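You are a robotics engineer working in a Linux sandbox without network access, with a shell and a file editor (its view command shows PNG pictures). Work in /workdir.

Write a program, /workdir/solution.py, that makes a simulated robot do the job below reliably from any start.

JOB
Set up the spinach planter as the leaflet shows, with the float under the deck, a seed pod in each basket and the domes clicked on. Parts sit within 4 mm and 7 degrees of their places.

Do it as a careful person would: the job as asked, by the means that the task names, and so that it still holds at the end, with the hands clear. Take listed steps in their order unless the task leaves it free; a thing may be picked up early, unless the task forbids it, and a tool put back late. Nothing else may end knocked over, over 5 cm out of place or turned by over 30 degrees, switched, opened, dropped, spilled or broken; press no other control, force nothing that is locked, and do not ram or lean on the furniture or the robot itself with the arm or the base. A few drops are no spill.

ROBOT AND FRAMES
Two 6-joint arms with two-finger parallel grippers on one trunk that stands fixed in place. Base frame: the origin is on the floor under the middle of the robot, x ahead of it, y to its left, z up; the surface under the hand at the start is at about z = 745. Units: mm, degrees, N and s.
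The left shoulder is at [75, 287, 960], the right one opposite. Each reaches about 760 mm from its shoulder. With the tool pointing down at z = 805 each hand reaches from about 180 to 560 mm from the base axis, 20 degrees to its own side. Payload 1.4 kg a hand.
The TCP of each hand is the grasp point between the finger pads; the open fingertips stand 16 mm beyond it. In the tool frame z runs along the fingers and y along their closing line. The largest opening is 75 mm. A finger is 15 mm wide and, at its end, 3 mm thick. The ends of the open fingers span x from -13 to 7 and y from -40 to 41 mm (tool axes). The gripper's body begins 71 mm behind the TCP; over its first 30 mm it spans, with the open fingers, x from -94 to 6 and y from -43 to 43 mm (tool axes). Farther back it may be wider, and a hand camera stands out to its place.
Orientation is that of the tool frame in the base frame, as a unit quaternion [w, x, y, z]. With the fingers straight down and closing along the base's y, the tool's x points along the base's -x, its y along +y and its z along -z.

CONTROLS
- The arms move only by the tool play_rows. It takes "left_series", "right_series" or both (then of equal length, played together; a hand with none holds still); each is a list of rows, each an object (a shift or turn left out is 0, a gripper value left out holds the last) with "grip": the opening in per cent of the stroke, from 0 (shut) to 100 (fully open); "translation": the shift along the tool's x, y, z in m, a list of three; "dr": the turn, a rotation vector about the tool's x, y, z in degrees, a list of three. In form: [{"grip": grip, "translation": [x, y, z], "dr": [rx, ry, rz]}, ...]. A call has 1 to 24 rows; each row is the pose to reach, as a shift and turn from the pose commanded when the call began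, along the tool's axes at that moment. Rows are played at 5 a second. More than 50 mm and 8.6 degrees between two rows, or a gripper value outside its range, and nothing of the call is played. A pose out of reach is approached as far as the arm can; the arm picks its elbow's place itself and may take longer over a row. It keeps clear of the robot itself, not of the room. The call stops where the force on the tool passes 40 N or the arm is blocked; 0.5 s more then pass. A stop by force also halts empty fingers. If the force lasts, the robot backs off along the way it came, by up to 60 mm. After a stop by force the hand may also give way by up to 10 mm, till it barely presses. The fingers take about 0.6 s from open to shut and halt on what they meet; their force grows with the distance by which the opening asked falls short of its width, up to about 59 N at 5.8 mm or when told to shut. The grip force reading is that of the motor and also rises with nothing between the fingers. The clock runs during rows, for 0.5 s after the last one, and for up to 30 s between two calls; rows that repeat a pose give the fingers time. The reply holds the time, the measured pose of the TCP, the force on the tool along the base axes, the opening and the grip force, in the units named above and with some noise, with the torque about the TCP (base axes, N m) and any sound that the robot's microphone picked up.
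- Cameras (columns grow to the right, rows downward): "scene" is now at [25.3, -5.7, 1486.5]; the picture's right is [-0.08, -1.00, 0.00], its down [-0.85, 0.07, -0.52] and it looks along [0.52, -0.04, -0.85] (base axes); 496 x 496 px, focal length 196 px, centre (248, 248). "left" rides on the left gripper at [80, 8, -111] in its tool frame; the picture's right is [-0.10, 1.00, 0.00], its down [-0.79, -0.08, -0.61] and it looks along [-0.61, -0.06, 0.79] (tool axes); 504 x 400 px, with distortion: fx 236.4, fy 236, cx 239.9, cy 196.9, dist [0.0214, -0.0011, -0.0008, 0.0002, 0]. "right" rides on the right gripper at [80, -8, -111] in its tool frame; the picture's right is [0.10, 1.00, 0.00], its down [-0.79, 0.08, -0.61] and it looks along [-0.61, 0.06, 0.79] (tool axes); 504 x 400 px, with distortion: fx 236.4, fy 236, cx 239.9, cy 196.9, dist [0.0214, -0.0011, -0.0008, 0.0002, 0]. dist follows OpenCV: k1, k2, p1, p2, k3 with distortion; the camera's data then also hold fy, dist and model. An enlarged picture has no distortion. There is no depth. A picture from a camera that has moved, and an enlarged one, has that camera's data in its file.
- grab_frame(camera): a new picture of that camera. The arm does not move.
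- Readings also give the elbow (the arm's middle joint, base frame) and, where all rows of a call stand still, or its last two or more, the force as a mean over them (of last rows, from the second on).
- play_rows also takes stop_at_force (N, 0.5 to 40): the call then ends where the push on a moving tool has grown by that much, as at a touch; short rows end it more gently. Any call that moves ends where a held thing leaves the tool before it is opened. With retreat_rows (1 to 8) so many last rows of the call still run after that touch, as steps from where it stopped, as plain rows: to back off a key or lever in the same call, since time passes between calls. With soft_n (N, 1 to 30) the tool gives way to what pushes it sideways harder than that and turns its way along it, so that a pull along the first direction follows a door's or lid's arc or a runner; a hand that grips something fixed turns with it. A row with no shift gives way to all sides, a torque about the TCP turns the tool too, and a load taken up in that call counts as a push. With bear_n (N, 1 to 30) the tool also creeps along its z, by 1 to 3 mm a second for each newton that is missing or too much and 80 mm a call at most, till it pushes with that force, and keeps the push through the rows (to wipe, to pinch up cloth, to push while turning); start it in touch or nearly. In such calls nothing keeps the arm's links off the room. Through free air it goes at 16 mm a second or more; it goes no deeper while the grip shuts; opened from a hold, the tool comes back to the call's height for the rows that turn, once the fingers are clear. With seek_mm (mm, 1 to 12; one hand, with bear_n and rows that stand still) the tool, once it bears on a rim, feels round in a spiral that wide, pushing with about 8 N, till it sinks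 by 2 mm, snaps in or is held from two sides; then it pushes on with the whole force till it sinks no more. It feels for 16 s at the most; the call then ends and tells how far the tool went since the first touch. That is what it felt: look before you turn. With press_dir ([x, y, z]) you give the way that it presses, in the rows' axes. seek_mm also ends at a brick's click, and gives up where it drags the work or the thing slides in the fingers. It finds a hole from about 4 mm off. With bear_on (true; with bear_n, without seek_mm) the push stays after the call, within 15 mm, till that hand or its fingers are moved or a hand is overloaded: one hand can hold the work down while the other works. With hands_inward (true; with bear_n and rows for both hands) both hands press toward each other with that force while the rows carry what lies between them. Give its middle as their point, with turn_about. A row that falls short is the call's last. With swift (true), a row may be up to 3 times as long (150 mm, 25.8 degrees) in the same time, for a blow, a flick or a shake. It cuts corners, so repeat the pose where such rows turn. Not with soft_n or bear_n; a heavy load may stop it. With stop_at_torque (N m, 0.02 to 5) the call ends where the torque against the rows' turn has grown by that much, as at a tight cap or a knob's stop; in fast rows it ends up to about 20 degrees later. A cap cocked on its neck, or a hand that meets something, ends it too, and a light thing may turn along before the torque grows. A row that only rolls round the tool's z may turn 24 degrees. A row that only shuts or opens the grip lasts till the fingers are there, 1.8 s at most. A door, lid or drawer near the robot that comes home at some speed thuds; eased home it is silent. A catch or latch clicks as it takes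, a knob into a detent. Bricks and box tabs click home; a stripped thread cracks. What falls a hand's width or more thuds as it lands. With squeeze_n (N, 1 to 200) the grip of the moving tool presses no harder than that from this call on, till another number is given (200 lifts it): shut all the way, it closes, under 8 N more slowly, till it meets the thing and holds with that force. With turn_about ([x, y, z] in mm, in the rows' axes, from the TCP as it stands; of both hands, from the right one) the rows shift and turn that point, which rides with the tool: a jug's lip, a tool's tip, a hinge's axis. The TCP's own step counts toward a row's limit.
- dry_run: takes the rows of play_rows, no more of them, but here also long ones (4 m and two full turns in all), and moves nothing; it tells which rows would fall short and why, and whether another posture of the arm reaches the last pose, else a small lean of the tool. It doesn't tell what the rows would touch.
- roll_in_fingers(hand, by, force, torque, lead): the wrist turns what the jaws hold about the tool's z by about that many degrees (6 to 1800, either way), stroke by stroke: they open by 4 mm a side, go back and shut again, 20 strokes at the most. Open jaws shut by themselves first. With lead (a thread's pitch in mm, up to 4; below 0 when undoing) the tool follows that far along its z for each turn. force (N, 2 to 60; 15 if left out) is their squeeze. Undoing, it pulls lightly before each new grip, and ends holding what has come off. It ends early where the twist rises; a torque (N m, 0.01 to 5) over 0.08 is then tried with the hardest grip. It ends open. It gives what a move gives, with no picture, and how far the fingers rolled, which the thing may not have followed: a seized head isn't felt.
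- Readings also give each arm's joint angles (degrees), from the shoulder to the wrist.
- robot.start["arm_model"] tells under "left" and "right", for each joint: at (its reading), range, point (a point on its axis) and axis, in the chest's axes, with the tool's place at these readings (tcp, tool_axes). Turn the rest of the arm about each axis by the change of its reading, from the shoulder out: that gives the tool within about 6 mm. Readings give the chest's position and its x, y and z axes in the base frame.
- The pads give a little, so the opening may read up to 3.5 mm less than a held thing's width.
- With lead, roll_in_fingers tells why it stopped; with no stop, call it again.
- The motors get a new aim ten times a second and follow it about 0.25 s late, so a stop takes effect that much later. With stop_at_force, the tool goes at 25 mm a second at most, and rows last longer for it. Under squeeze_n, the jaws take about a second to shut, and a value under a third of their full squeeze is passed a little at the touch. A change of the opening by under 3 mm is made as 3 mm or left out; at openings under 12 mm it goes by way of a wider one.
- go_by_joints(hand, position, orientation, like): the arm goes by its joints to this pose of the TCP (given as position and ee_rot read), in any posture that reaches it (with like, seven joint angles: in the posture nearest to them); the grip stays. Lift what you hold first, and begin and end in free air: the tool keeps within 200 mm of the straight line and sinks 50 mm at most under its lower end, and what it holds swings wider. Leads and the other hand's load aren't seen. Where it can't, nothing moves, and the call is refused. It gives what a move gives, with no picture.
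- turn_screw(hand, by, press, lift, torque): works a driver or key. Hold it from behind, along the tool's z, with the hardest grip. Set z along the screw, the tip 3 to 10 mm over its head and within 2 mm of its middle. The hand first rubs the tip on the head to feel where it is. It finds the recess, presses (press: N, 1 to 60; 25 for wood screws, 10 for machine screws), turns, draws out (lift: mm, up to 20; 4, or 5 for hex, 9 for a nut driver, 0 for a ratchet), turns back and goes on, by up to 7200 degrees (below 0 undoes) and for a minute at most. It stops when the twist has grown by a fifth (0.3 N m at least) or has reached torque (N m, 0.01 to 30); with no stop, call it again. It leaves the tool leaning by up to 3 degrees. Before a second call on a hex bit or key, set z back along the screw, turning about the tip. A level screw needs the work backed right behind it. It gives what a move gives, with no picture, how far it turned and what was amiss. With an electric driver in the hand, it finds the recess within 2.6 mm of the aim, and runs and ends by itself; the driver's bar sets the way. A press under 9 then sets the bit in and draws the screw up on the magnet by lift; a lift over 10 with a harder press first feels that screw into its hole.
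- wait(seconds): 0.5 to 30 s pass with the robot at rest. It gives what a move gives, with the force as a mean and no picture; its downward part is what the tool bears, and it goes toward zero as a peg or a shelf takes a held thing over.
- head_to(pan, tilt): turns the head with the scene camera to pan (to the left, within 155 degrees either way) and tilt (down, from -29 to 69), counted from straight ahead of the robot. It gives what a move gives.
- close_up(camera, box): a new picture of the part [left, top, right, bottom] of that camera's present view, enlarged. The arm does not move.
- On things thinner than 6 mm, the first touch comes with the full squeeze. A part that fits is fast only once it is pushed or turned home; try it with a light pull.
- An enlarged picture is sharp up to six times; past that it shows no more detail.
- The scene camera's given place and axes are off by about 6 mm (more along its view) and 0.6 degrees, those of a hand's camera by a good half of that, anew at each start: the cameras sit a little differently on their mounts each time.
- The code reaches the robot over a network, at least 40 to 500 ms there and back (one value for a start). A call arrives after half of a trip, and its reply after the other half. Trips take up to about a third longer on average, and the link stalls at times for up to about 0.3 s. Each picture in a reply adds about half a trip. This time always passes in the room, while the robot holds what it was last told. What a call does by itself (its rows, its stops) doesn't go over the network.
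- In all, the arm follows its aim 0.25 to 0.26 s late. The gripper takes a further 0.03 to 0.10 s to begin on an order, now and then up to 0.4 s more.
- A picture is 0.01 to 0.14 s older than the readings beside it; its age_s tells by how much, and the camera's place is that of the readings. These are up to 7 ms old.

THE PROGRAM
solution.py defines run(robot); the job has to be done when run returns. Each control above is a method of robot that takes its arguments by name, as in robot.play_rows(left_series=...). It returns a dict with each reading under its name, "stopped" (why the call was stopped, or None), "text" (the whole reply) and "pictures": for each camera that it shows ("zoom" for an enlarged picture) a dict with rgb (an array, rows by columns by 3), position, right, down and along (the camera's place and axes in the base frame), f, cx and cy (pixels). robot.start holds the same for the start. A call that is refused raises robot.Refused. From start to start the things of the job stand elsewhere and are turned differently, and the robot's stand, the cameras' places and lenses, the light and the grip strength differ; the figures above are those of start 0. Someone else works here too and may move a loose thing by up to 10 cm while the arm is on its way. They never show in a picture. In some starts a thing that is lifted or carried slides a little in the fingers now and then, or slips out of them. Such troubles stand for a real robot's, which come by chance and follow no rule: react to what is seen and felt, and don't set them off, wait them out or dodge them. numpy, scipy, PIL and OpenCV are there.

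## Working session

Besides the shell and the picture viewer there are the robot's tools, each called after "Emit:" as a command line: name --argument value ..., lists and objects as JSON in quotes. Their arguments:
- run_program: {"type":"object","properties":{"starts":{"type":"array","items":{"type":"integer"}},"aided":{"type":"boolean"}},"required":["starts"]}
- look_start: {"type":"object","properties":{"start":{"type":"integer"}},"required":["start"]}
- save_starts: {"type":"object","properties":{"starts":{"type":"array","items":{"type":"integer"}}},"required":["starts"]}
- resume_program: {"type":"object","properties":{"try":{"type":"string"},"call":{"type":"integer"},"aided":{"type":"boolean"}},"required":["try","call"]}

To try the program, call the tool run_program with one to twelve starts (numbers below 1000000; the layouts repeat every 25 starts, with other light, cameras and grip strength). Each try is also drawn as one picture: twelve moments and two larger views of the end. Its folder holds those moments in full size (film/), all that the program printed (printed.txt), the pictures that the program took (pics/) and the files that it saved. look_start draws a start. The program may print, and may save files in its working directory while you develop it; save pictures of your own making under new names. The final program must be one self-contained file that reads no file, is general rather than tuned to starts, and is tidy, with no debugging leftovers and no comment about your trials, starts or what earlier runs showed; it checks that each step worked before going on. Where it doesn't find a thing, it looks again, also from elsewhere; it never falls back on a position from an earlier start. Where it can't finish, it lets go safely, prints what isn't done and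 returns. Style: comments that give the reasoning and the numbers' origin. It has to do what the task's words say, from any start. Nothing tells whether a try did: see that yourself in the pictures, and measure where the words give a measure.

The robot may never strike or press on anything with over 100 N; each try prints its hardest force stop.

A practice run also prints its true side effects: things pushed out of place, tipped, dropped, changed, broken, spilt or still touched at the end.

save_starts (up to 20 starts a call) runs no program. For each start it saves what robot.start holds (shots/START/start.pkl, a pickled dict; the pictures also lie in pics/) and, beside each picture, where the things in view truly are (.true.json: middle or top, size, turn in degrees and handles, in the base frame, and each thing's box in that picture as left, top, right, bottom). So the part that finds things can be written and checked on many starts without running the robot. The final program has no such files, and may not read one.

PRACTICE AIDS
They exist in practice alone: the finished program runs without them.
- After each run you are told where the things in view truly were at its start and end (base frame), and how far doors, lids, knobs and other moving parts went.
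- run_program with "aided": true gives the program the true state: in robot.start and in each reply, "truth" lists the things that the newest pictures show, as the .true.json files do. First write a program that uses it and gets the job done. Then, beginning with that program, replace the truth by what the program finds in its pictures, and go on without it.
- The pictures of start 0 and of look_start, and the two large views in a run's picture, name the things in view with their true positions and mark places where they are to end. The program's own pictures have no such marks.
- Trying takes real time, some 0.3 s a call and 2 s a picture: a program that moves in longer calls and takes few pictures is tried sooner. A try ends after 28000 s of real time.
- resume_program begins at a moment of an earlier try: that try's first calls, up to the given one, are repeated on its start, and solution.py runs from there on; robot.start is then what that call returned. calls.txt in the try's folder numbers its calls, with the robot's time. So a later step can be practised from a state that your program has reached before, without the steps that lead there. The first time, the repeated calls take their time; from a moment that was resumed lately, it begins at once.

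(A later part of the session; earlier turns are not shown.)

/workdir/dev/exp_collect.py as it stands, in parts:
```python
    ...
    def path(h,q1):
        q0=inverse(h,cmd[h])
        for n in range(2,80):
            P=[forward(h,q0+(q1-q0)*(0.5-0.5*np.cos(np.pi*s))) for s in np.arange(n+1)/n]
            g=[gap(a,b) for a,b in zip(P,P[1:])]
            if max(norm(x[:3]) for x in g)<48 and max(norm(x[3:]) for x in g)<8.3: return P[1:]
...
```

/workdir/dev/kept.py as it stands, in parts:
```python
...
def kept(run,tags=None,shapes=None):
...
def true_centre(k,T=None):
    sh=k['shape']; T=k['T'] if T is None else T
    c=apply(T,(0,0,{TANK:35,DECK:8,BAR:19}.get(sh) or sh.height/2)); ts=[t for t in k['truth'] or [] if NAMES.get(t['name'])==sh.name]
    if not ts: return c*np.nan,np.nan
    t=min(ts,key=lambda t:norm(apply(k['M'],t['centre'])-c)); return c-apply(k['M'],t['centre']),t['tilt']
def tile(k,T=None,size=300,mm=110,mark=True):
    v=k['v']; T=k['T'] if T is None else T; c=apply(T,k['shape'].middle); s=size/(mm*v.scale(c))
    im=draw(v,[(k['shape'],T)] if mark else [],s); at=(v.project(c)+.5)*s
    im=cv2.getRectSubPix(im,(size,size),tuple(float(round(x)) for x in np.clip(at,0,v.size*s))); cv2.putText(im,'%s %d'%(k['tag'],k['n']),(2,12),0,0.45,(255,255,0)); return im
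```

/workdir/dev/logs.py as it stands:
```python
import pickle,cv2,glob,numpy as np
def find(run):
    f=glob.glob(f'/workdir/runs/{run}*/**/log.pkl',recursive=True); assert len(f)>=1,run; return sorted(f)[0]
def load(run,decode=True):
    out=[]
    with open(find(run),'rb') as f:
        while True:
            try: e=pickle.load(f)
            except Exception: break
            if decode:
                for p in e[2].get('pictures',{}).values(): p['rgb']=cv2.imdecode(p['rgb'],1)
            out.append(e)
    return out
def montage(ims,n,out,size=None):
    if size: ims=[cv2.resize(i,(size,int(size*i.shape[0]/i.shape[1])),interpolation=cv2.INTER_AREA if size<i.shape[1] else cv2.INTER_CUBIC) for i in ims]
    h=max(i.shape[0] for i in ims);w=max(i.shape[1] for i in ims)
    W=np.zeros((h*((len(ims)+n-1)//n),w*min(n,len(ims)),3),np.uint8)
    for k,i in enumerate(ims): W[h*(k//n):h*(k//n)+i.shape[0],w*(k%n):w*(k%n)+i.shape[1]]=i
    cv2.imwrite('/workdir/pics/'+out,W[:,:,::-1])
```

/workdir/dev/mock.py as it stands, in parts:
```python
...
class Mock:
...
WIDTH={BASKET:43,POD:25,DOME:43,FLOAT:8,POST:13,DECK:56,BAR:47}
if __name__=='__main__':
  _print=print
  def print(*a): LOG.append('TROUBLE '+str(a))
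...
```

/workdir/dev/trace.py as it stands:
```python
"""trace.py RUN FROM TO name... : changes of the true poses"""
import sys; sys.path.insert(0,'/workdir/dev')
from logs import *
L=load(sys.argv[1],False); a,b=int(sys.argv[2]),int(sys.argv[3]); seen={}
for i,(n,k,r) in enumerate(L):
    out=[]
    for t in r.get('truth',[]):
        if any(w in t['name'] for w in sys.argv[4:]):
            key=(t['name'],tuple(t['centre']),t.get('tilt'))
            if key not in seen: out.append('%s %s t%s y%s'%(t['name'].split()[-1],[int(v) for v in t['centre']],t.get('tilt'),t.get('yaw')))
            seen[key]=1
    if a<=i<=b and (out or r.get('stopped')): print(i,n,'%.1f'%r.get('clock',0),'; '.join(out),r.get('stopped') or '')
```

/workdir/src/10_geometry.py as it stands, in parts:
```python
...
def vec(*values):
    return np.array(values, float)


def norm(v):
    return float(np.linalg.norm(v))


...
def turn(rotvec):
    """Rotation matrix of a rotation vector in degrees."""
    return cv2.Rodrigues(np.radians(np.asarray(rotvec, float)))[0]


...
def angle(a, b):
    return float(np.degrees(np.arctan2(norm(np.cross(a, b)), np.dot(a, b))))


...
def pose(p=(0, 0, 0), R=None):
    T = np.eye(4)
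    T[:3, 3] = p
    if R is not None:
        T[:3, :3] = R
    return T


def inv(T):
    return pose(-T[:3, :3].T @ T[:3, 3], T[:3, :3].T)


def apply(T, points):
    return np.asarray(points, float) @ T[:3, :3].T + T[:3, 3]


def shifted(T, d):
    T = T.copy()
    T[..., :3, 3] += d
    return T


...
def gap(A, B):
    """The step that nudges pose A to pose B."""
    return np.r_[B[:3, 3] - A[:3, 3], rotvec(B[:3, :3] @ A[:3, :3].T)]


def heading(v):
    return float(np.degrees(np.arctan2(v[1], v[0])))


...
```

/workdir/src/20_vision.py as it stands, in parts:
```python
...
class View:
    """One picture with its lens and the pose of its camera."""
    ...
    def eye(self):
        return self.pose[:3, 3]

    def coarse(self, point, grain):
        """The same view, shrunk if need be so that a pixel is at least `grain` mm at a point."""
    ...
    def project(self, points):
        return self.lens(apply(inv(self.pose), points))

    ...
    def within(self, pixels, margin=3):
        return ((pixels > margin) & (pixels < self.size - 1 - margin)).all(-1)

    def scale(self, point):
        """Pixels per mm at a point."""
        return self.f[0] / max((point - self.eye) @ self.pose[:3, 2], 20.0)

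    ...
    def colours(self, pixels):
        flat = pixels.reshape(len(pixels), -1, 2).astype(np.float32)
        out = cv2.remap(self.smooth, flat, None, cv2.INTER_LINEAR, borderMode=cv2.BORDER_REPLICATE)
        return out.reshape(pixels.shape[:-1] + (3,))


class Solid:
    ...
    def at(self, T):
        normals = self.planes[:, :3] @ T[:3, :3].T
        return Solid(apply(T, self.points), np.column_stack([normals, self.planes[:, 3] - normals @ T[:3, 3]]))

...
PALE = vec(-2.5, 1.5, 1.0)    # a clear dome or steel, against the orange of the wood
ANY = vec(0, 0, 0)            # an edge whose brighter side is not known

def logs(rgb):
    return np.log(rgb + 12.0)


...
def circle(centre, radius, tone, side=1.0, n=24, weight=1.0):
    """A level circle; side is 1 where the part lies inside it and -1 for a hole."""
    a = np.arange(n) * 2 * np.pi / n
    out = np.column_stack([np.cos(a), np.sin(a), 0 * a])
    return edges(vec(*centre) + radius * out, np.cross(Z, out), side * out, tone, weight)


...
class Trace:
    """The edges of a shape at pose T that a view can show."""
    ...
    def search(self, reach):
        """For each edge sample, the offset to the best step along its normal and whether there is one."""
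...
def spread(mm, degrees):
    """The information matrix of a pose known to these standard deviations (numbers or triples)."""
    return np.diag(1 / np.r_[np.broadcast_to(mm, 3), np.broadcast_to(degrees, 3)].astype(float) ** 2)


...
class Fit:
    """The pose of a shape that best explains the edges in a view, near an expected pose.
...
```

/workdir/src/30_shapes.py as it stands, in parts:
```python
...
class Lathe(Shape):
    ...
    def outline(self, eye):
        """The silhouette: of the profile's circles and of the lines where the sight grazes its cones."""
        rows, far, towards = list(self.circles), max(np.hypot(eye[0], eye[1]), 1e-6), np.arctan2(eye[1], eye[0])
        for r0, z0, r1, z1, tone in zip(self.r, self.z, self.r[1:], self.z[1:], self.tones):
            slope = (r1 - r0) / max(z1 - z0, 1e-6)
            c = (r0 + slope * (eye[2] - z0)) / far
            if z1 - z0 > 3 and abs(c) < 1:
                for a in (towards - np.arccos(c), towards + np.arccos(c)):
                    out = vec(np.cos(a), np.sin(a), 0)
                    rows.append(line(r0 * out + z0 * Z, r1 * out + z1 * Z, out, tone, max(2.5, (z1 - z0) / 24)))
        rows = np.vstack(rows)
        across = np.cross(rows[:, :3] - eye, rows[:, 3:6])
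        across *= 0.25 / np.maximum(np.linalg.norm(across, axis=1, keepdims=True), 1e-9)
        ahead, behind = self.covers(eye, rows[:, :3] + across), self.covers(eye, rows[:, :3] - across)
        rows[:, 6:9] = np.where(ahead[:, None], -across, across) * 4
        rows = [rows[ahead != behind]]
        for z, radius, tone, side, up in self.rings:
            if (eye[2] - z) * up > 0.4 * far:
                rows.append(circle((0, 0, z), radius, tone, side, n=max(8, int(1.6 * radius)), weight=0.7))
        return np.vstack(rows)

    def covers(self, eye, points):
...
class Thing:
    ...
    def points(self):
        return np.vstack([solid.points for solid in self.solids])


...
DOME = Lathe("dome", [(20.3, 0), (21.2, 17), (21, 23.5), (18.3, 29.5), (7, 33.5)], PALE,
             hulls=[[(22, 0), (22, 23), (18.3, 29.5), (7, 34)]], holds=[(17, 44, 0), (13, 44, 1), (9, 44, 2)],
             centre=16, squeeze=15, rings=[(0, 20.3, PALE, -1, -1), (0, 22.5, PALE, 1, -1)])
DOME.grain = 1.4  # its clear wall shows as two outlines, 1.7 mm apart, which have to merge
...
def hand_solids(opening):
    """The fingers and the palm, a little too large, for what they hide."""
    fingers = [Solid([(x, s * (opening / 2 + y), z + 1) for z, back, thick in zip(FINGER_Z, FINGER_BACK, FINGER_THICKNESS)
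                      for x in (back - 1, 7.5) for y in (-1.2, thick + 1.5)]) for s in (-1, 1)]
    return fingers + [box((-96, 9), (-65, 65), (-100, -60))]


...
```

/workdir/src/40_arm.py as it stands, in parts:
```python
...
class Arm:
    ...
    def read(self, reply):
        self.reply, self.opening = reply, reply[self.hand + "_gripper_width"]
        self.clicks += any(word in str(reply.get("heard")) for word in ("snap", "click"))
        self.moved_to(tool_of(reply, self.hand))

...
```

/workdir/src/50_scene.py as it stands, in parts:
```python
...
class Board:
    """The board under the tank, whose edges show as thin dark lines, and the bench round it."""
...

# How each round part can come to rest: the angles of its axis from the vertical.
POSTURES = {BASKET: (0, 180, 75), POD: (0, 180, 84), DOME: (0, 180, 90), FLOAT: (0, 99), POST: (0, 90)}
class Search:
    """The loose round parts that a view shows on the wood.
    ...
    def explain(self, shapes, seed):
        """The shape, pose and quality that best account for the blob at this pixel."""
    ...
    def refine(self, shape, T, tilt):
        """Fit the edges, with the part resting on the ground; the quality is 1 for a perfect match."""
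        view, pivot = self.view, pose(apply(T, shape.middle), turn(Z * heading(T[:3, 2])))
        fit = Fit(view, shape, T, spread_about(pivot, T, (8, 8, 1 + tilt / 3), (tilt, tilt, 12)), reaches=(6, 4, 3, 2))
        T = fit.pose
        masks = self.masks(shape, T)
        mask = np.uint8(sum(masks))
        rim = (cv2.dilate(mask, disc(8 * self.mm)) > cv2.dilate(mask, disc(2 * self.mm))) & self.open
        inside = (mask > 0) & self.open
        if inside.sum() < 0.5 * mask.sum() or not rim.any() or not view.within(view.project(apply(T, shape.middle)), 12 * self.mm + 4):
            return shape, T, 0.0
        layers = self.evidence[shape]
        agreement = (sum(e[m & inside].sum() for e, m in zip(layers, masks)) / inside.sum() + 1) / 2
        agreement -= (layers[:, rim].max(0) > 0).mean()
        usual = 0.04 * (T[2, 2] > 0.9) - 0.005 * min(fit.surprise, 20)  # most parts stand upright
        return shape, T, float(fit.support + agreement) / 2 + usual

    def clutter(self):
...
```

View /workdir/pics/a.png

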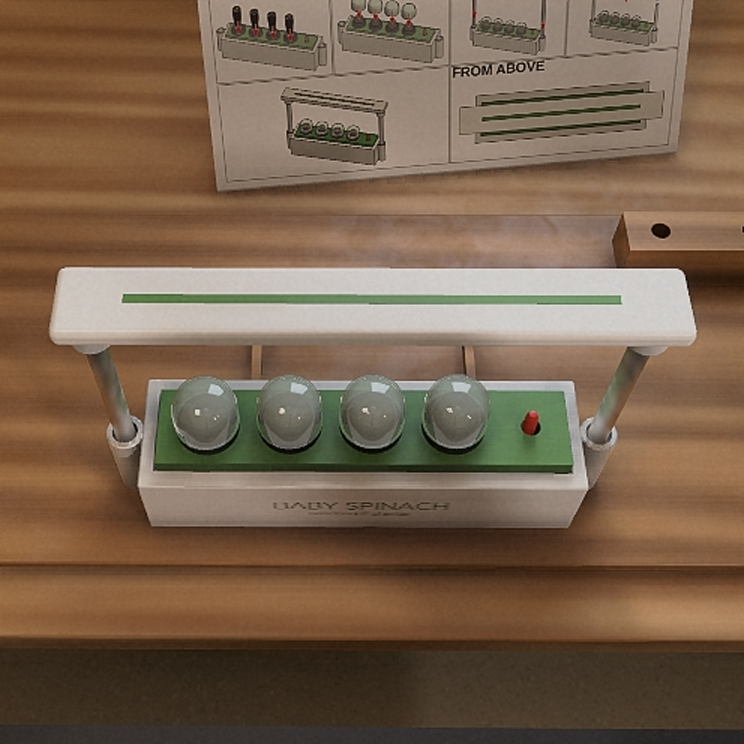

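```bash
cd /workdir && cat > dev/seg.sh <<'E'
#!/bin/bash
# seg.sh RUN FROM TO [exclude] [width]
f=$(ls -d /workdir/runs/$1*/ | head -1)out.txt
awk -F'[][]' -v a=$2 -v b=$3 '$2>=a && $2<=b' $f | grep -v -E "settle|fingers|hole|trace|route${4:+|$4}" | sed -e 's/  */ /g' -e 's/\[ /[/g' -e 's/-0\. /0 /g' -e 's/\. / /g' -e 's/\.\]/]/g' -e 's/ slid .*\] \([a-z ]*@\)/ \1/' | cut -c1-${5:-150}
E
chmod +x dev/seg.sh; dev/seg.sh 015_start3 92 190 "survey|again|close"; python3 dev/trace.py 015_start3 95 190 float | head
```

```text
[92] reach [0 0.7 -0.7 -0.1 0 0.2]
[94] grip [-0.3 0.8 -0.4 -0.1 0 0.3] width 56.8 57
[97] held 0.74 0.52 78 2.8 [0 -1.2 1.3 -0.3 -0.1 -0.5] deck@[492 74 878] t0 ERR [-0.5 -0.7 2.9] t0
[98] held 1.0 1.0 132 3.1 [-0.6 0.4 -0.3 0.1 0.8 -0.1] deck@[491 75 878] t1 ERR [-1 -0.4 2.7] t0
[98] place q [-23 50 53 77 1 -109] (6.000000000000011, 74)
[103] held 0.94 0.86 116 0.2 [-0.3 0 -0.1 0 -0.1 0 ] deck@[411 75 867] t0 ERR [-1.4 0.8 1.8] t1
[103] lined [0.5 0.1] 0.2
[105] held 0.74 0.52 88 0.8 [0.2 -0.1 0.4 0 0.2 -0.1] deck@[411 75 839] t0 ERR [-1.1 -0.1 1.7] t1
[105] lower [2.2 1.7] [-0.3, -0.2, -0.2] deck@[410 75 840] t1 ERR [-1.9 -0.3 2.9] t1
[112] held 0.87 0.51 104 1.9 [-0.2 0 -0.1 -0.2 -0.3 0.1] deck@[412 75 838] t1 ERR [-1.9 0.4 3.1] t1
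[112] lined [0.9 0.8] 0.1
[114] held 0.97 0.92 115 2.2 [1 0.7 0.2 0 -0.1 0 ] deck@[415 73 837] t1 ERR [-1.7 0.6 2.4] t1
[114] lower [2.9 5.9] [-2.2, 2.9, -0.5] deck@[415 73 837] t1 ERR [-1.7 0.6 2.4] t1
[117] held 0.7 0.59 74 5.3 [0.7 -0.8 -1.2 0.4 -0.2 0.3] deck@[491 76 877] t0 ERR [-0.4 0.3 1.5] t1
[118] held 1.0 1.0 129 1.4 [-0.4 -0.2 0 0.1 0.3 -0.1] deck@[490 76 877] t0 ERR [-0.8 0.1 1.5] t1
[118] place q [-23 49 55 76 0 -110] (5.999999999999979, 74)
[121] held 0.98 0.93 119 1.7 [-0.2 0.9 0.3 0 -0.1 0 ] deck@[411 76 867] t0 ERR [-0.4 0.6 2 ] t1
[121] lined [0.6 0.7] 0.2
[123] held 0.88 0.58 105 1.9 [-0.6 -0.8 -0.3 0 0 0 ] deck@[410 75 837] t0 ERR [-1.5 -0.3 2.1] t1
[123] lower [2 -1] [0.1, -1.4, 0.0] deck@[409 75 838] t1 ERR [-1.9 -0.4 2.7] t1
[130] held 0.94 0.69 113 0.7 [0.4 0 0.1 -0.2 -0.3 -0.1] deck@[413 74 837] t1 ERR [-1 0.3 3.5] t1
[130] lined [1.5 -0.2] 0.2
[137] held 0.93 0.81 115 0.8 [-0.2 0.5 -0.3 0 -0.1 0 ] deck@[413 75 839] t1 ERR [-1.4 -0.1 3.4] t1
[137] lined [1.3 2 ] 0.1
[144] held 0.84 0.57 102 0.8 [0.5 0.1 0.4 0 -0.1 0.1] deck@[413 75 838] t1 ERR [-1.5 -0.2 2.7] t1
[144] lined [1.3 0.3] 0.2
[146] held 0.92 0.67 109 0.5 [0.5 0.1 0 0 -0.1 0 ] deck@[414 73 837] t1 ERR [-1.2 -0.3 3.2] t1
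[146] lower [2.9 5.5] [-1.2, 1.5, 0.7] deck@[414 73 837] t1 ERR [-1.2 -0.3 3.2] t1
[149] held 0.72 0.6 76 3.7 [0.6 -0.3 -0.9 0.3 -0.1 0.3] deck@[491 77 879] t0 ERR [0.4 -0.1 1.8] t1
[150] held 1.0 1.0 130 0.8 [-0.3 -0.1 0 0 0.2 -0.1] deck@[490 77 879] t0 ERR [0.1 -0.2 1.8] t1
[150] place q [-23 49 55 76 0 -110] (5.99999999999995, 74)
[154] held 0.98 0.95 119 1.8 [-0.2 0.9 0.2 0.1 0 -0.1] deck@[412 76 867] t0 ERR [-1.3 0.6 2.2] t1
[154] lined [0.6 0.5] 0.2
[156] held 0.87 0.58 104 0.2 [0 -0.1 0 0 -0.1 0 ] deck@[413 76 839] t0 ERR [-0.7 0.6 1.7] t1
[156] lower [0.8 0 ] [-0.2, -1.0, 0.0] deck@[413 76 839] t0 ERR [-0.7 0.6 1.7] t1
[163] held 0.81 0.6 96 0.1 [0.1 -0.1 0 0 0 0 ] deck@[413 75 838] t0 ERR [-0.7 0.1 1.9] t0
[163] lined [1.3 -0.1] 0.2
[170] held 0.9 0.77 110 1.5 [-0.6 -0.7 -0.1 -0.1 0 0 ] deck@[412 75 838] t1 ERR [-1.2 0.5 2.1] t0
[170] lined [2.7 0.7] 0.1
[177] held 0.91 0.69 109 2.2 [1.1 0.2 0.3 -0.1 0 0 ] deck@[414 75 839] t1 ERR [-1 0.2 2.8] t1
[177] lined [1.6 1.1] 0.2
[179] held 0.96 0.89 115 0.5 [-0.6 0.1 0.1 0 0 0 ] deck@[415 73 837] t1 ERR [-1 -0.2 1.8] t1
[179] lower [2.9 4.5] [-1.5, 1.3, 1.5] deck@[415 73 837] t1 ERR [-1 -0.2 1.8] t1
[184] seated deck 0.64 0.25 126 4.4 [3.4 1.2 0.1 0.2 0.2 0.2] free 0.93 [2.8 0.9 2.3 -0.1 -12.3 -0.1] TRUE (([2 , 1.1, 71 ]), 15, -90.0)
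[189] MOVED 16.0 [0.29] 0.76 [414.9 75 821.8] [-0.4 -12.7 0.5]
[190] seated deck 0.64 0.25 125 4.5 [3.4 1.2 0.1 0.2 0.3 0.2] free 0.93 [2.8 1 2.2 -0.1 -12.3 -0.1] TRUE (([2 , 1.1, 71 ]), 15, -90.0)
108 play_rows 207.5 float [417, -44, 809] t1 y30.0 
109 play_rows 208.4 float [416, -44, 808] t1 y30.0 
113 play_rows 212.1 float [418, -44, 809] t3 y30.0 
128 play_rows 229.8 float [417, -44, 809] t2 y30.0 
140 play_rows 240.0 float [417, -44, 808] t1 y30.0 
145 play_rows 244.7 float [418, -44, 809] t2 y30.0 
181 play_rows 280.9 float [418, -44, 809] t1 y32.0 
```

```bash
cd /workdir && dev/seg.sh 015_start2 313 320 "" 170; dev/seg.sh 015_start2 345 367 "" 170;  echo; dev/seg.sh 015_start7 299 330 "" 200 | head -14;  dev/seg.sh 015_start7 456 480 "" 170
```

```text
[313] seated pod 0.76 0.55 26 3.8 [-2.6 0.8 -0.1 -0.3 -0.7 0 ] free 0.79 [-1.7 3.9 0.7 2.5 -1.9 0 ] TRUE (([-0.7, 49.8, 73 ]), 0, 20.0)
[316] survey 0.93 dome@[378 -468 774] t0 ERR [-1.8 2.5 -0.4] t0
[316] survey 0.93 dome@[279 -379 774] t0 ERR [-1.4 1.4 -0.4] t0
[316] survey 0.9 dome@[494 -539 762] t0 ERR [113.5 -68.4 -12.3] t0
[316] survey 0.83 pod@[592 145 757] t84 ERR [0.4 3 -0.2] t84
[316] survey 0.81 dome@[271 -594 762] t0 ERR [3.3 -7.7 0 ] t180
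[316] PRINT no way to bring a pod to its place; trying again
[317] seated pod 0.73 0.53 25 3.7 [-2.6 0.8 -0.1 -0.2 -0.7 0 ] free 0.76 [-1.5 3.9 0.9 2.5 -2.2 0 ] TRUE (([-0.7, 49.8, 73 ]), 0, 20.0)
[320] survey 0.93 dome@[378 -468 774] t0 ERR [-1.8 2.5 -0.3] t0
[320] survey 0.92 dome@[279 -379 774] t0 ERR [-1.4 1.3 -0.4] t0
[320] survey 0.91 dome@[494 -539 762] t0 ERR [113.5 -68.4 -12.3] t0
[320] survey 0.83 pod@[592 145 757] t84 ERR [0.4 3 -0.2] t84
[320] survey 0.79 dome@[271 -595 762] t0 ERR [3.2 -7.8 0 ] t180
[320] PRINT no way to bring a pod to its place; trying again
[345] seated dome 0.23 0.05 15 0.7 [1.5 -0.6 0 0 0.1 0 ] free 0.25 [1 -4.1 0.6 0.6 -0.4 0 ] TRUE (([-24.8, -245.2, 17 ]), 0, -90.0)
[348] survey 0.94 dome@[378 -468 774] t0 ERR [-1.7 2.4 -0.3] t0
[348] survey 0.92 dome@[279 -379 774] t0 ERR [-1.5 1.3 -0.4] t0
[348] survey 0.9 dome@[494 -539 762] t0 ERR [113.4 -68.3 -12.3] t0
[348] survey 0.8 dome@[271 -595 762] t0 ERR [3.2 -7.8 0 ] t180
[348] plan right 1.8 [271.2 -594.5 761.2] tilt 0 q [-57 41 98 39 1 35] 64 hold [0 0 17] 0
[350] again [(0.75, 'dome@[270 -593 767] t91 ERR [1.5 -6.6 4.6] t180')]
[350] plan right 10.5 [269.3 -592.6 766.7] tilt 91 q [-62 59 72 66 -17 8] 64 hold [0 0 17] 70
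[352] again [(0.64, 'dome@[269 -591 767] t90 ERR [1.2 -4.5 4.7] t180')]
[352] plan right 7.6 [269.3 -590.5 766.7] tilt 90 q [-62 56 76 63 -9 33] 64 hold [0 0 17] 70
[354] again [(0.72, 'dome@[267 -587 765] t0 ERR [-1.4 -0.3 2.9] t180')]
[354] plan right 1.5 [266.6 -587 764.2] tilt 0 q [-54 41 99 39 1 8] 64 hold [0 0 17] 0
[357] close 0.6 0.46 49 16.4 [1.3 -2.2 3.9 0.6 0.3 0 ] dome@[268 -589 769] t1 ERR [0.1 -2.7 6.8] t180
[358] reach [-1.2 0.2 0.3 0.2 -0.1 0 ]
[360] grip [-1.5 0.1 0.2 0.1 -0.1 0 ] width 43.0 44
[364] held 0.63 0.39 22 31.5 [3 -3.3 3.8 -0.2 -0.8 0 ] dome@[365 -29 900] t1 ERR [0.7 -1.9 6.8] t179
[366] PRINT no place for the hands to pass the dome; trying again
[367] PRINT no place for the hands to pass the dome; trying again

[299] seated pod 0.5 0.32 17 0.8 [-0.3 -1 0 0.3 -0.2 0 ] free 0.5 [0 -0.6 1 1 -1.2 0 ] TRUE (([0.1, 50.9, 73 ]), 0, -175.0)
[302] survey 0.93 dome@[485 -213 774] t1 ERR [-1.8 -1.6 -0.5] t0
[302] survey 0.92 pod@[650 409 788] t1 ERR [0.8 -0.7 -0.2] t0
[302] survey 0.9 dome@[355 -322 768] t22 ERR [-2.4 -1 -0.3] t17
[302] survey 0.89 dome@[450 -381 762] t0 ERR [6.5 -10.3 0 ] t180
[302] survey 0.87 dome@[537 -319 767] t21 ERR [94.2 51.7 5.4] t180
[302] plan left 6.5 [649.6 408.9 791.8] tilt 1 q [14 68 43 40 28 37] 46 hold [0 0 54] 40
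[304] again []
[304] PRINT the pod is not where it was seen; trying again
[307] seated pod 0.63 0.46 21 1.6 [-0.6 -1 0 0.2 -0.1 0 ] free 0.6 [-2 -0.1 0.8 1.4 0.8 0 ] TRUE (([0.1, 51 , 73 ]), 0, -175.0)
[310] survey 0.93 dome@[355 -322 768] t22 ERR [-2.3 -0.9 -0.2] t17
[310] survey 0.92 dome@[485 -213 774] t1 ERR [-1.7 -1.5 -0.5] t0
[310] survey 0.92 pod@[650 409 788] t1 ERR [0.8 -0.7 -0.2] t0
[310] survey 0.89 dome@[538 -319 767] t23 ERR [94.5 51.8 5.4] t180
[457] seated dome 0.18 0.08 13 2.7 [-1 2.9 0 -0.2 0 0 ] free 0.34 [-5.3 8.6 0 -3.9 -3.2 0.1] TRUE (([64.1, -294.1, 17 ]), 0, 166.0)
[460] survey 0.92 dome@[485 -213 774] t1 ERR [-1.9 -1.5 -0.4] t0
[460] survey 0.91 dome@[355 -322 768] t23 ERR [-2.4 -1 -0.2] t17
[460] survey 0.89 dome@[538 -319 767] t23 ERR [94.4 51.7 5.4] t180
[460] survey 0.88 dome@[450 -381 762] t0 ERR [6.5 -10.4 0 ] t180
[460] plan right 4.1 [537.5 -319 766.7] tilt 23 q [-2 56 69 57 19 88] 64 hold [0 0 17] 40
[462] again [(0.96, 'dome@[540 -317 768] t20 ERR [97.2 53.5 6.2] t180')]
[462] plan right 3.2 [540.4 -317.2 767.5] tilt 20 q [-1 57 68 58 21 91] 64 hold [0 0 17] 40
[464] close 0.92 0.83 80 1.2 [-0.4 0.1 0.7 -0.3 -0.4 -0.1] dome@[540 -317 769] t20 ERR [96.7 53.7 7 ] t180
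[465] reach [0 0.6 0.2 0.2 0 0.1]
[467] grip [0.2 0.3 0.2 0.1 -0.1 0 ] width 42.7 44
[469] SLIDE dome [315.6 -239 -93.9] [480.0, -224.0, 774.0] 0
[470] SLIDE dome [-7.8 0.1 -7.8] [480.0, -224.0, 774.0] 0
[471] held 0.94 0.9 51 1.5 [-0.4 -0.1 0.3 -0.2 0 0 ] dome@[410 190 896] t0 ERR [-76.6 401.8 121.8] t0
[472] place q [55 51 56 35 7 6] (0.9999999999999787, 60)
[474] SLIDE dome [-10.4 -0.1 -10.3] [480.0, -224.0, 774.0] 0
[476] lined [0.3 0.9] 0.9
[477] SLIDE dome [-10.2 -5.5 -7.3] [480.0, -224.0, 774.0] 0
[477] lower [0.3 1.3] [1.1, 1.8, 1.6] dome@[413 189 872] t0 ERR [-74.2 400.3 98.1] t0
[478] lined [0.5 1.3] 1.1
[479] SLIDE dome [-1.6 0.8 -8.1] [480.0, -224.0, 774.0] 0
[479] lower [1.2 4.8] [1.2, 0.1, 4.3] dome@[413 190 867] t0 ERR [-74.5 401.7 92.5] t0
```

```bash
cd /workdir && python3 - <<'P'
exec(open('/workdir/dev/kept.py').read())
ims=[]
K=kept('015_start2',['again','close','held'],['dome'])
for k in K[:5]: ims.append(tile(k,mm=90,mark=False))
K=kept('015_start7',['again','close','held'],['dome'])
for k in K[:3]: ims.append(tile(k,mm=90,mark=False))
K=kept('015_start7',['again'],['pod'])
ims.append(cv2.resize(K[3]['v'].rgb,(378,300))[:,39:339])
L=load('015_start7',False)
def pic(L,n): return cv2.imdecode(list(L[n][2]['pictures'].values())[0]['rgb'],1)
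im=pic(L,460); print(im.shape)
ims.append(cv2.resize(im[130:330,150:350],(300,300),interpolation=cv2.INTER_CUBIC))
L=load('015_start2',False)
ims.append(cv2.resize(pic(L,348)[170:370,170:370],(300,300),interpolation=cv2.INTER_CUBIC))
ims.append(cv2.resize(pic(L,347),(300,300)))
montage(ims,4,'m.png')
P
```

```text
(496, 496, 3)
```

View /workdir/pics/m.png

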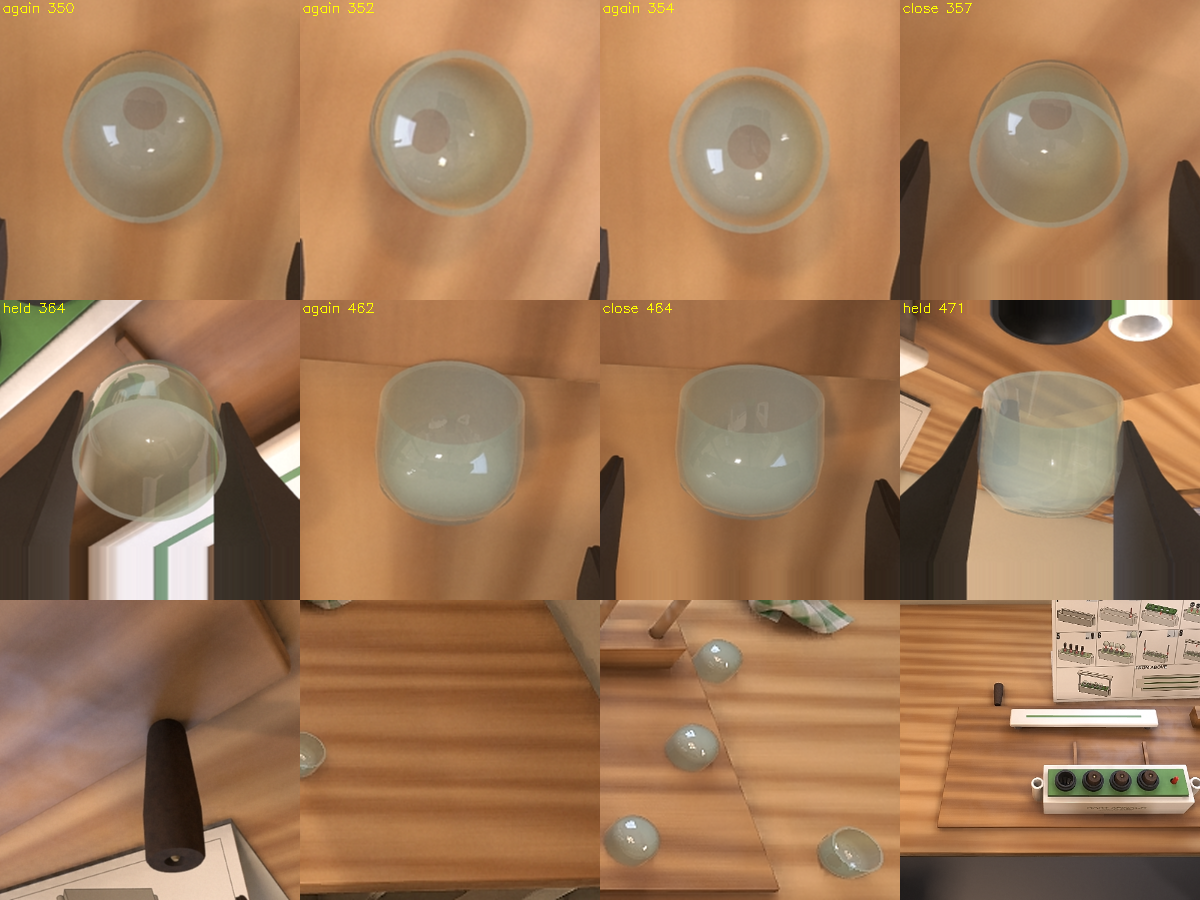

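```bash
cd /workdir && grep -h -A12 "grow dome" shots/2/pics/*scene.true.json | tr -d ' \n' | cut -c1-300; echo; python3 - <<'P'
exec(open('/workdir/dev/kept.py').read())
ims=[]
K=kept('015_start2',['again','close'],['dome'])
for k in K[:4]:
    e,t=true_centre(k); c=apply(k['T'],(0,0,DOME.height/2))-e
    T=pose(c+Z*DOME.height/2,turn(Y*180)); v=k['v']
    f=Fit(v,DOME,T,spread((8,8,1),1),reaches=(6,4,3,2)); print(c,gap(T,f.pose),round(f.support,2),f.count)
    ims.append(tile(k,T,size=400,mm=66))
    # radial profile of the rim
    ctr=f.pose[:3,3]; a=np.arange(0,360,5); rs=np.arange(16,26,0.25)
    P=ctr+rs[:,None,None]*np.stack([np.cos(np.radians(a)),np.sin(np.radians(a)),0*a],-1)
    print((logs(v.colours(v.project(P)))@PALE).mean(1)[::2].round(2))
montage(ims,4,'m.png',300)
P
```

```text
{"time_s":0.0,"things":[{"name":"waterfloat","centre":[457.0,-468.0,804.0],"size":[30.0,30.0,94.0],"yaw":-14.0,"tilt":0,"foot_top_z":[757.0,851.0],"box":[316,199,328,218]},{"name":"planterdeck","centre":[416.0,-130.0,775.0],"size":[282.0,57.0,16.0],"yaw":-90.0,"tilt":0,"foot_top_z":[767.0,783.0],"bo

[ 268.01 -586.71  762.  ] [-0.41 -2.3   0.37 -0.17 -0.01  0.  ] 0.68 98
[-0.53 -0.53 -0.54 -0.56 -0.57 -0.58 -0.59 -0.56 -0.5  -0.43 -0.39 -0.43 -0.57 -0.74 -0.89 -1.01 -1.05 -1.06 -1.08 -1.09]
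[ 268.01 -586.71  762.  ] [-0.22  0.16  0.37  0.13  0.07  0.  ] 0.56 81
[-0.52 -0.54 -0.55 -0.57 -0.59 -0.62 -0.64 -0.62 -0.55 -0.46 -0.42 -0.45 -0.56 -0.72 -0.87 -0.95 -0.97 -0.97 -0.99 -1.02]
[ 268.01 -586.71  762.  ] [-1.01  0.91  0.56  0.39 -0.01 -0.  ] 0.6 84
[-0.5  -0.52 -0.57 -0.63 -0.7  -0.76 -0.76 -0.71 -0.68 -0.67 -0.69 -0.74 -0.75 -0.8  -0.88 -0.98 -1.08 -1.13 -1.14 -1.14]
[ 268.01 -586.71  762.  ] [-0.21 -1.92  0.22 -0.24 -0.05 -0.  ] 0.63 92
[-0.54 -0.54 -0.55 -0.56 -0.57 -0.59 -0.61 -0.62 -0.57 -0.44 -0.35 -0.35 -0.46 -0.73 -0.96 -1.01 -1.03 -1.04 -1.05 -1.06]
```

View /workdir/pics/m.png

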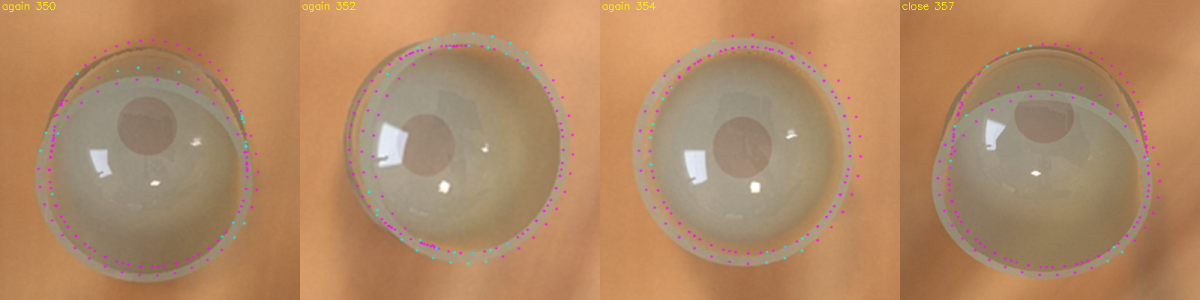

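```bash
cd /workdir && cat > dev/domes.py <<'P'
exec(open('/workdir/dev/kept.py').read())
import os
def board_at(T):
    b=Board.__new__(Board); b.pose=T; return b
def samples():
    if os.path.exists('/tmp/domes.pkl'): S=pickle.load(open('/tmp/domes.pkl','rb'))
    else:
        S=[]
        for run in ('015_start0','015_start2','015_start3','015_start4','015_start7','014_start9','015_start5'):
            K=kept(run); L=load(run,False)
            for k in K:
                if k['shape'] is DOME and k['tag'] in('again','close'):
                    e,t=true_centre(k); n=k['n']
                    if norm(e)<15: S.append((run,n,L[n][2]['pictures']['zoom'],k['pose'],k['tool'],k['opening'],k['board'],apply(k['T'],(0,0,16.75))-e,t))
            k=[k for k in K if k['tag']=='seated'][0]; n=k['n']; C=k['pose']@inv(k['v'].given)
            for m in range(n+1,n+4):
                p=L[m][2]['pictures']['zoom']; v=View(dict(p,rgb=cv2.imdecode(p['rgb'],1))); v.pose=C@v.given
                for t in L[m][2]['truth']:
                    c=apply(k['M'],t['centre'])
                    if t['name']=='grow dome' and v.within(v.project(c),25): S.append((run,m,p,v.pose,None,0,k['board'],c,t['tilt']))
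        pickle.dump(S,open('/tmp/domes.pkl','wb'))
    for run,n,p,P,tool,op,board,c,t in S:
        v=View(dict(p,rgb=cv2.imdecode(p['rgb'],1))); v.pose=P
        if tool is not None: v.fingers=[s.at(tool) for s in hand_solids(op)]
        yield run,n,v,board_at(board),c,t,tool is not None
if __name__=='__main__':
    for run,n,v,board,c,t,hand in samples():
        s=Search(v,board,[]); out=[]
        for tilts in ((0,),(180,),(90,)):
            POSTURES[DOME]=tilts; r=s.explain((DOME,),v.project(c))
            out.append('%.2f(%2.0f)'%(r[2],norm(apply(r[1],(0,0,16.75))-c)) if r else '   -    ')
        print(run[-6:],n,'hand' if hand else 'head','t%-3d'%t,*out,'' if np.argmax([float(o[:4].replace('-','0')) for o in out])==(t>150) else 'WRONG')
P
python3 dev/domes.py | awk '/t180|WRONG/ || NR%4==0'
```

```text
start0 379 hand t0   0.96( 1) 0.74( 4) 0.74( 8) 
start0 55 head t0   0.88( 2) 0.73( 6) 0.69( 8) 
start2 350 hand t180 0.69(10) 0.73( 2) 0.75( 8) WRONG
start2 352 hand t180 0.60( 3) 0.63( 0) 0.62( 7) 
start2 354 hand t180 0.62( 3) 0.61( 2) 0.55( 6) WRONG
start2 357 hand t180 0.61( 7) 0.71( 2) 0.66(10) 
start2 382 hand t180 0.68( 8) 0.66( 1) 0.60( 9) WRONG
start2 384 hand t180 0.65( 7) 0.69( 1) 0.62( 7) 
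start2 58 head t180 0.81( 8) 0.73( 1) 0.57( 6) WRONG
start3 56 head t0   0.91( 2) 0.73( 7) 0.66( 8) 
start3 57 head t0   0.91( 3) 0.76( 6) 0.70( 7) 
start4 403 hand t18  0.92( 2) 0.79( 7) 0.92( 7) 
start4 508 hand t0   0.85(11) 0.52(13) 0.66(19) 
start7 490 hand t17  0.96( 2) 0.75( 7) 0.81( 3) 
start7 56 head t0   0.93( 2) 0.76( 7) 0.67( 8) 
start7 57 head t180 0.89(12) 0.78( 6) 0.62(10) WRONG
start9 384 hand t0   0.94( 3) 0.72( 5) 0.68( 5) 
start9 466 hand t0   0.98( 2) 0.75( 2) 0.72( 5) 
start9 749 hand t162 0.88( 8) 0.56( 3) 0.69( 8) WRONG
start9 751 hand t162 0.82( 7) 0.74( 2) 0.63( 7) WRONG
start9 105 head t0   0.92( 0) 0.79( 6) 0.93(11) WRONG
start5 59 head t0   0.96( 3) 0.76( 9) 0.79(12) 
```

```bash
cd /workdir && cat > /tmp/r.py <<'P'
__name__='x'; exec(open('/workdir/dev/domes.py').read())
ims=[]
for i,(run,n,v,board,c,t,hand) in enumerate(samples()):
    if 150<t<175 or (t<150 and i%6): continue
    T=pose(c+Z*16.75,turn(Y*180)); a=np.radians(np.arange(0,360,10)); u=np.stack([np.cos(a),np.sin(a),0*a],-1)
    sh=np.array([(x,y,0) for x in np.arange(-8,8.1,0.5) for y in np.arange(-8,8.1,0.5)])
    C=[logs(v.colours(v.project(T[:3,3]+sh[:,None]+r*u))) for r in (18.8,21.2,23.6)]
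    out=[]
    for tone in (PALE,vec(-1,1,1),vec(-1.5,2,0.5),vec(0,1,0)):
        r=np.minimum((C[1]-C[0])@tone,(C[1]-C[2])@tone); s=np.tanh(r/0.05).mean(1); out.append('%.2f'%s.max())
    print(run[-6:],n,'hand' if hand else 'head','t%-3d'%t,*out,round(v.scale(c),1))
    if not hand and len(ims)<8: ims.append(cv2.resize(cv2.getRectSubPix(v.rgb,(60,60),tuple(map(float,v.project(c).round()))),(200,200),interpolation=cv2.INTER_CUBIC))
montage(ims,8,'m.png')
P
python3 /tmp/r.py
```

```text
start0 327 hand t0   -0.25 -0.27 -0.31 -0.13 2.8
start0 54 head t0   -0.38 -0.37 -0.35 -0.23 0.7
start2 350 hand t180 0.92 0.88 0.93 0.79 3.1
start2 352 hand t180 0.70 0.69 0.75 0.50 2.4
start2 354 hand t180 1.00 1.00 1.00 0.83 3.0
start2 357 hand t180 0.95 0.90 0.94 0.84 4.5
start2 382 hand t180 0.78 0.73 0.78 0.47 2.9
start2 384 hand t180 0.96 0.89 0.92 0.67 4.8
start2 58 head t180 -0.08 0.64 0.65 0.67 0.7
start2 58 head t0   -0.37 -0.36 -0.37 -0.28 0.6
start4 366 hand t0   -0.27 -0.27 -0.26 -0.20 2.6
start4 506 hand t0   -0.33 -0.30 -0.30 -0.26 3.2
start7 492 hand t17  -0.20 -0.29 -0.28 -0.22 4.9
start7 57 head t180 -0.20 0.67 0.62 0.69 0.6
start7 57 head t0   -0.34 -0.36 -0.38 -0.23 0.6
start9 468 hand t0   -0.28 -0.25 -0.26 -0.25 4.7
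start5 59 head t16  -0.42 -0.43 -0.43 -0.25 0.6
```

View /workdir/pics/m.png

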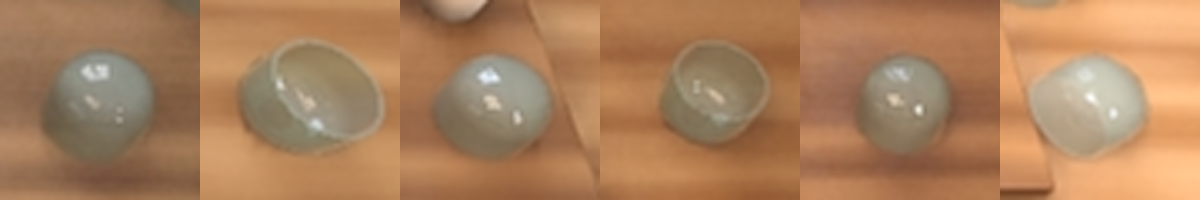

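```bash
cd /workdir && python3 - <<'P'
def sub(f,a,b,n=1):
    s=open(f).read(); assert a in s,(f,a); open(f,'w').write(s.replace(a,b,n))
sub('src/20_vision.py',"ANY = vec(0, 0, 0) ","RIM = vec(-1.5, 2.0, 0.5)     # the cut edge of a dome, which catches the light\nANY = vec(0, 0, 0) ")
sub('src/30_shapes.py',"rings=[(0, 20.3, PALE, -1, -1), (0, 22.5, PALE, 1, -1)])","rings=[(0, 19.6, RIM, -1, -1), (0, 22.5, RIM, 1, -1)])")
sub('src/30_shapes.py',"""        rows = [rows[ahead != behind]]
        for z, radius, tone, side, up in self.rings:
            if (eye[2] - z) * up > 0.4 * far:
                rows.append(circle((0, 0, z), radius, tone, side, n=max(8, int(1.6 * radius)), weight=0.7))
        return np.vstack(rows)
""","""        rows, rings = rows[ahead != behind], []
        for z, radius, tone, side, up in self.rings:
            if (eye[2] - z) * up > 0.4 * far:
                rings.append(circle((0, 0, z), radius, tone, side, n=max(8, int(1.6 * radius)), weight=0.7))
                rows = rows[np.hypot(np.hypot(rows[:, 0], rows[:, 1]) - radius, rows[:, 2] - z) > 2]
        return np.vstack([rows] + rings)
""")
sub('src/50_scene.py','''        view, pivot = self.view, pose(apply(T, shape.middle), turn(Z * heading(T[:3, 2])))
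''','''        view = self.view
        T, rim = find_rim(view, T) if shape is DOME else (T, 0)
        pivot = pose(apply(T, shape.middle), turn(Z * heading(T[:3, 2])))
''')
sub('src/50_scene.py',"""        usual = 0.04 * (T[2, 2] > 0.9) - 0.005 * min(fit.surprise, 20)  # most parts stand upright
        return shape, T, float(fit.support + agreement) / 2 + usual
""","""        usual = 0.04 * (T[2, 2] > 0.9) - 0.04 * (shape is DOME and abs(T[2, 2]) < 0.5)  # most parts stand upright
        return shape, T, float(fit.support + agreement) / 2 + usual + 0.3 * rim - 0.005 * min(fit.surprise, 20)
""")
sub('src/50_scene.py','''# How each round part can come to rest''','''def find_rim(view, T):
    """A dome looks much the same either way up, but for its bright rim when that faces the eye.

    Returns T moved to where such a ring shows, and how plainly it does (-1 to 1; 0 if it faces away).
    """
    if angle(view.eye - T[:3, 3], -T[:3, 2]) > 68:
        return T, 0.0
    shifts = np.array(list(product(np.arange(-8, 8.1, 0.7), np.arange(-8, 8.1, 0.7), [0])))
    inside, on, outside = (logs(view.colours(view.project(apply(T, circle((0, 0, 0), r, ANY)[:, :3]) + shifts[:, None]))) @ RIM
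                           for r in (18.8, 21.2, 23.6))
    ridge = np.tanh((on - np.maximum(inside, outside)) / 0.05).mean(1)
    return shifted(T, shifts[ridge.argmax()] * (ridge.max() > 0.2)), float(ridge.max())


# How each round part can come to rest''')
P
python3 dev/domes.py | awk '/t180|WRONG/ || NR%6==0'; cat > /tmp/r.py <<'P'
__name__='x'; exec(open('/workdir/dev/domes.py').read())
for i,(run,n,v,board,c,t,hand) in enumerate(samples()):
    if t<175: continue
    T,r=find_rim(v,pose(c+Z*16.75,turn(Y*180))); f=Fit(v,DOME,T,spread((3,3,1),1),reaches=(4,3,2)); tr=Trace(v.coarse(T[:3,3],1.4),DOME,f.pose); off,fo=tr.search(2)
    rr=np.hypot(*tr.points[:,:2].T); z=tr.points[:,2]
    print(n,round(f.support,2),gap(T,f.pose)[:3],[(m.sum(),round(fo[m].mean(),2),round(np.median(off[m]),2),round(off[m].std(),2)) for m in ((z==0)&(rr<20),(z==0)&(rr>22),(z>0)&(z<20),z>=20) if m.any()])
P
python3 /tmp/r.py | sed 's/np.float64//g;s/np.int64//g;s/[()]//g'
```

```text
350 0.74 [0.55 0.14 0.43] [31, 0.58, -0.03, 1.1, 36, 1.0, 0.24, 0.16, 20, 1.0, 1.2, 0.56, 24, 1.0, 0.15, 0.92]
352 0.67 [-0.65  0.22  0.75] [31, 0.65, -0.47, 0.94, 36, 1.0, 0.18, 0.51, 22, 1.0, 1.27, 0.59, 22, 1.0, -0.35, 0.96]
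354 0.8 [0.54 0.68 0.91] [31, 0.74, 0.08, 1.05, 36, 1.0, 0.26, 0.58, 26, 1.0, 1.29, 0.21]
357 0.84 [0.57 0.28 0.48] [31, 0.84, 0.18, 0.85, 36, 1.0, 0.31, 0.27, 20, 1.0, 0.78, 0.95, 25, 1.0, 0.09, 0.86]
382 0.72 [-0.35  0.05  0.77] [31, 0.71, -0.2, 1.09, 36, 1.0, 0.15, 0.5, 20, 1.0, 1.28, 0.7, 23, 1.0, 0.07, 0.81]
384 0.8 [-0.31 -0.56  0.42] [31, 0.84, 0.02, 0.96, 36, 1.0, 0.28, 0.37, 19, 1.0, 0.96, 0.87, 24, 1.0, 0.03, 0.79]
58 0.83 [-0.23 -0.38 -0.03] [31, 0.81, 0.26, 0.45, 36, 1.0, 0.16, 0.34, 18, 1.0, 0.05, 0.91, 34, 1.0, -0.19, 0.62]
57 0.82 [-0.17 -0.21 -0.02] [31, 0.45, 0.37, 0.75, 36, 1.0, 0.3, 0.23, 19, 1.0, 0.71, 0.51, 35, 1.0, -0.02, 0.45]Traceback (most recent call last):
  File "/workdir/dev/domes.py", line 31, in <module>
    out.append('%.2f(%2.0f)'%(r[2],norm(apply(r[1],(0,0,16.75))-c)) if r else '   -    ')
               ~~~~~~~~~~~~~^~~~~~~~~~~~~~~~~~~~~~~~~~~~~~~~~~~~~~~
TypeError: only length-1 arrays can be converted to Python scalars
```

```bash
cd /workdir && python3 - <<'P'
def sub(f,a,b,n=1):
    s=open(f).read(); assert a in s,(f,a); open(f,'w').write(s.replace(a,b,n))
sub('src/30_shapes.py',"rows = rows[np.hypot(np.hypot(rows[:, 0], rows[:, 1]) - radius, rows[:, 2] - z) > 2]","rows = rows[(abs(np.hypot(rows[:, 0], rows[:, 1]) - radius) > 2) | (abs(rows[:, 2] - z) > 14)]")
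sub('src/50_scene.py',"T, rim = find_rim","T, ridge = find_rim")
sub('src/50_scene.py',"0.3 * rim -","0.3 * ridge -")
sub('src/30_shapes.py',"(0, 22.5, RIM, 1, -1)","(0, 22.7, RIM, 1, -1)")
P
python3 dev/domes.py | awk '/t180|WRONG/ || NR%8==0'; python3 /tmp/r.py | cut -c1-32
```

```text
start0 55 head t0   0.88( 2) 0.53( 6) 0.65( 8) 
start2 350 hand t180 0.69(10) 1.08( 2) 0.71( 8) 
start2 352 hand t180 0.60( 3) 0.96( 1) 0.58( 7) 
start2 354 hand t180 0.62( 3) 1.00( 2) 0.51( 6) 
start2 357 hand t180 0.61( 7) 1.14( 2) 0.62(10) 
start2 382 hand t180 0.68( 8) 0.97( 1) 0.56( 9) 
start2 384 hand t180 0.65( 7) 1.06( 1) 0.58( 7) 
start2 58 head t180 0.81( 8) 1.04( 1) 0.53( 6) 
start3 57 head t0   0.91( 3) 0.56( 7) 0.66( 7) 
start4 508 hand t0   0.85(11) 0.42(13) 0.62(19) 
start7 56 head t0   0.93( 2) 0.60( 7) 0.63( 8) 
start7 57 head t180 0.89(12) 1.01( 5) 0.58(10) 
start9 466 hand t0   0.98( 2) 0.59( 3) 0.68( 5) 
start9 749 hand t162 0.88( 8) 0.75( 3) 0.65( 8) WRONG
start5 59 head t0   0.96( 3) 0.58(10) 0.75(12) 
350 0.81 [0.54 0.03 0.25] [(np.i
352 0.72 [-0.58  0.22  0.63] [(n
354 0.63 [ 0.4  -0.09  0.67] [(n
357 0.88 [0.64 0.14 0.25] [(np.i
382 0.77 [-0.3   0.03  0.67] [(n
384 0.88 [-0.25 -0.59  0.27] [(n
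58 0.89 [-0.23 -0.43 -0.11] [(np
57 0.84 [-0.15 -0.22 -0.06] [(np
```

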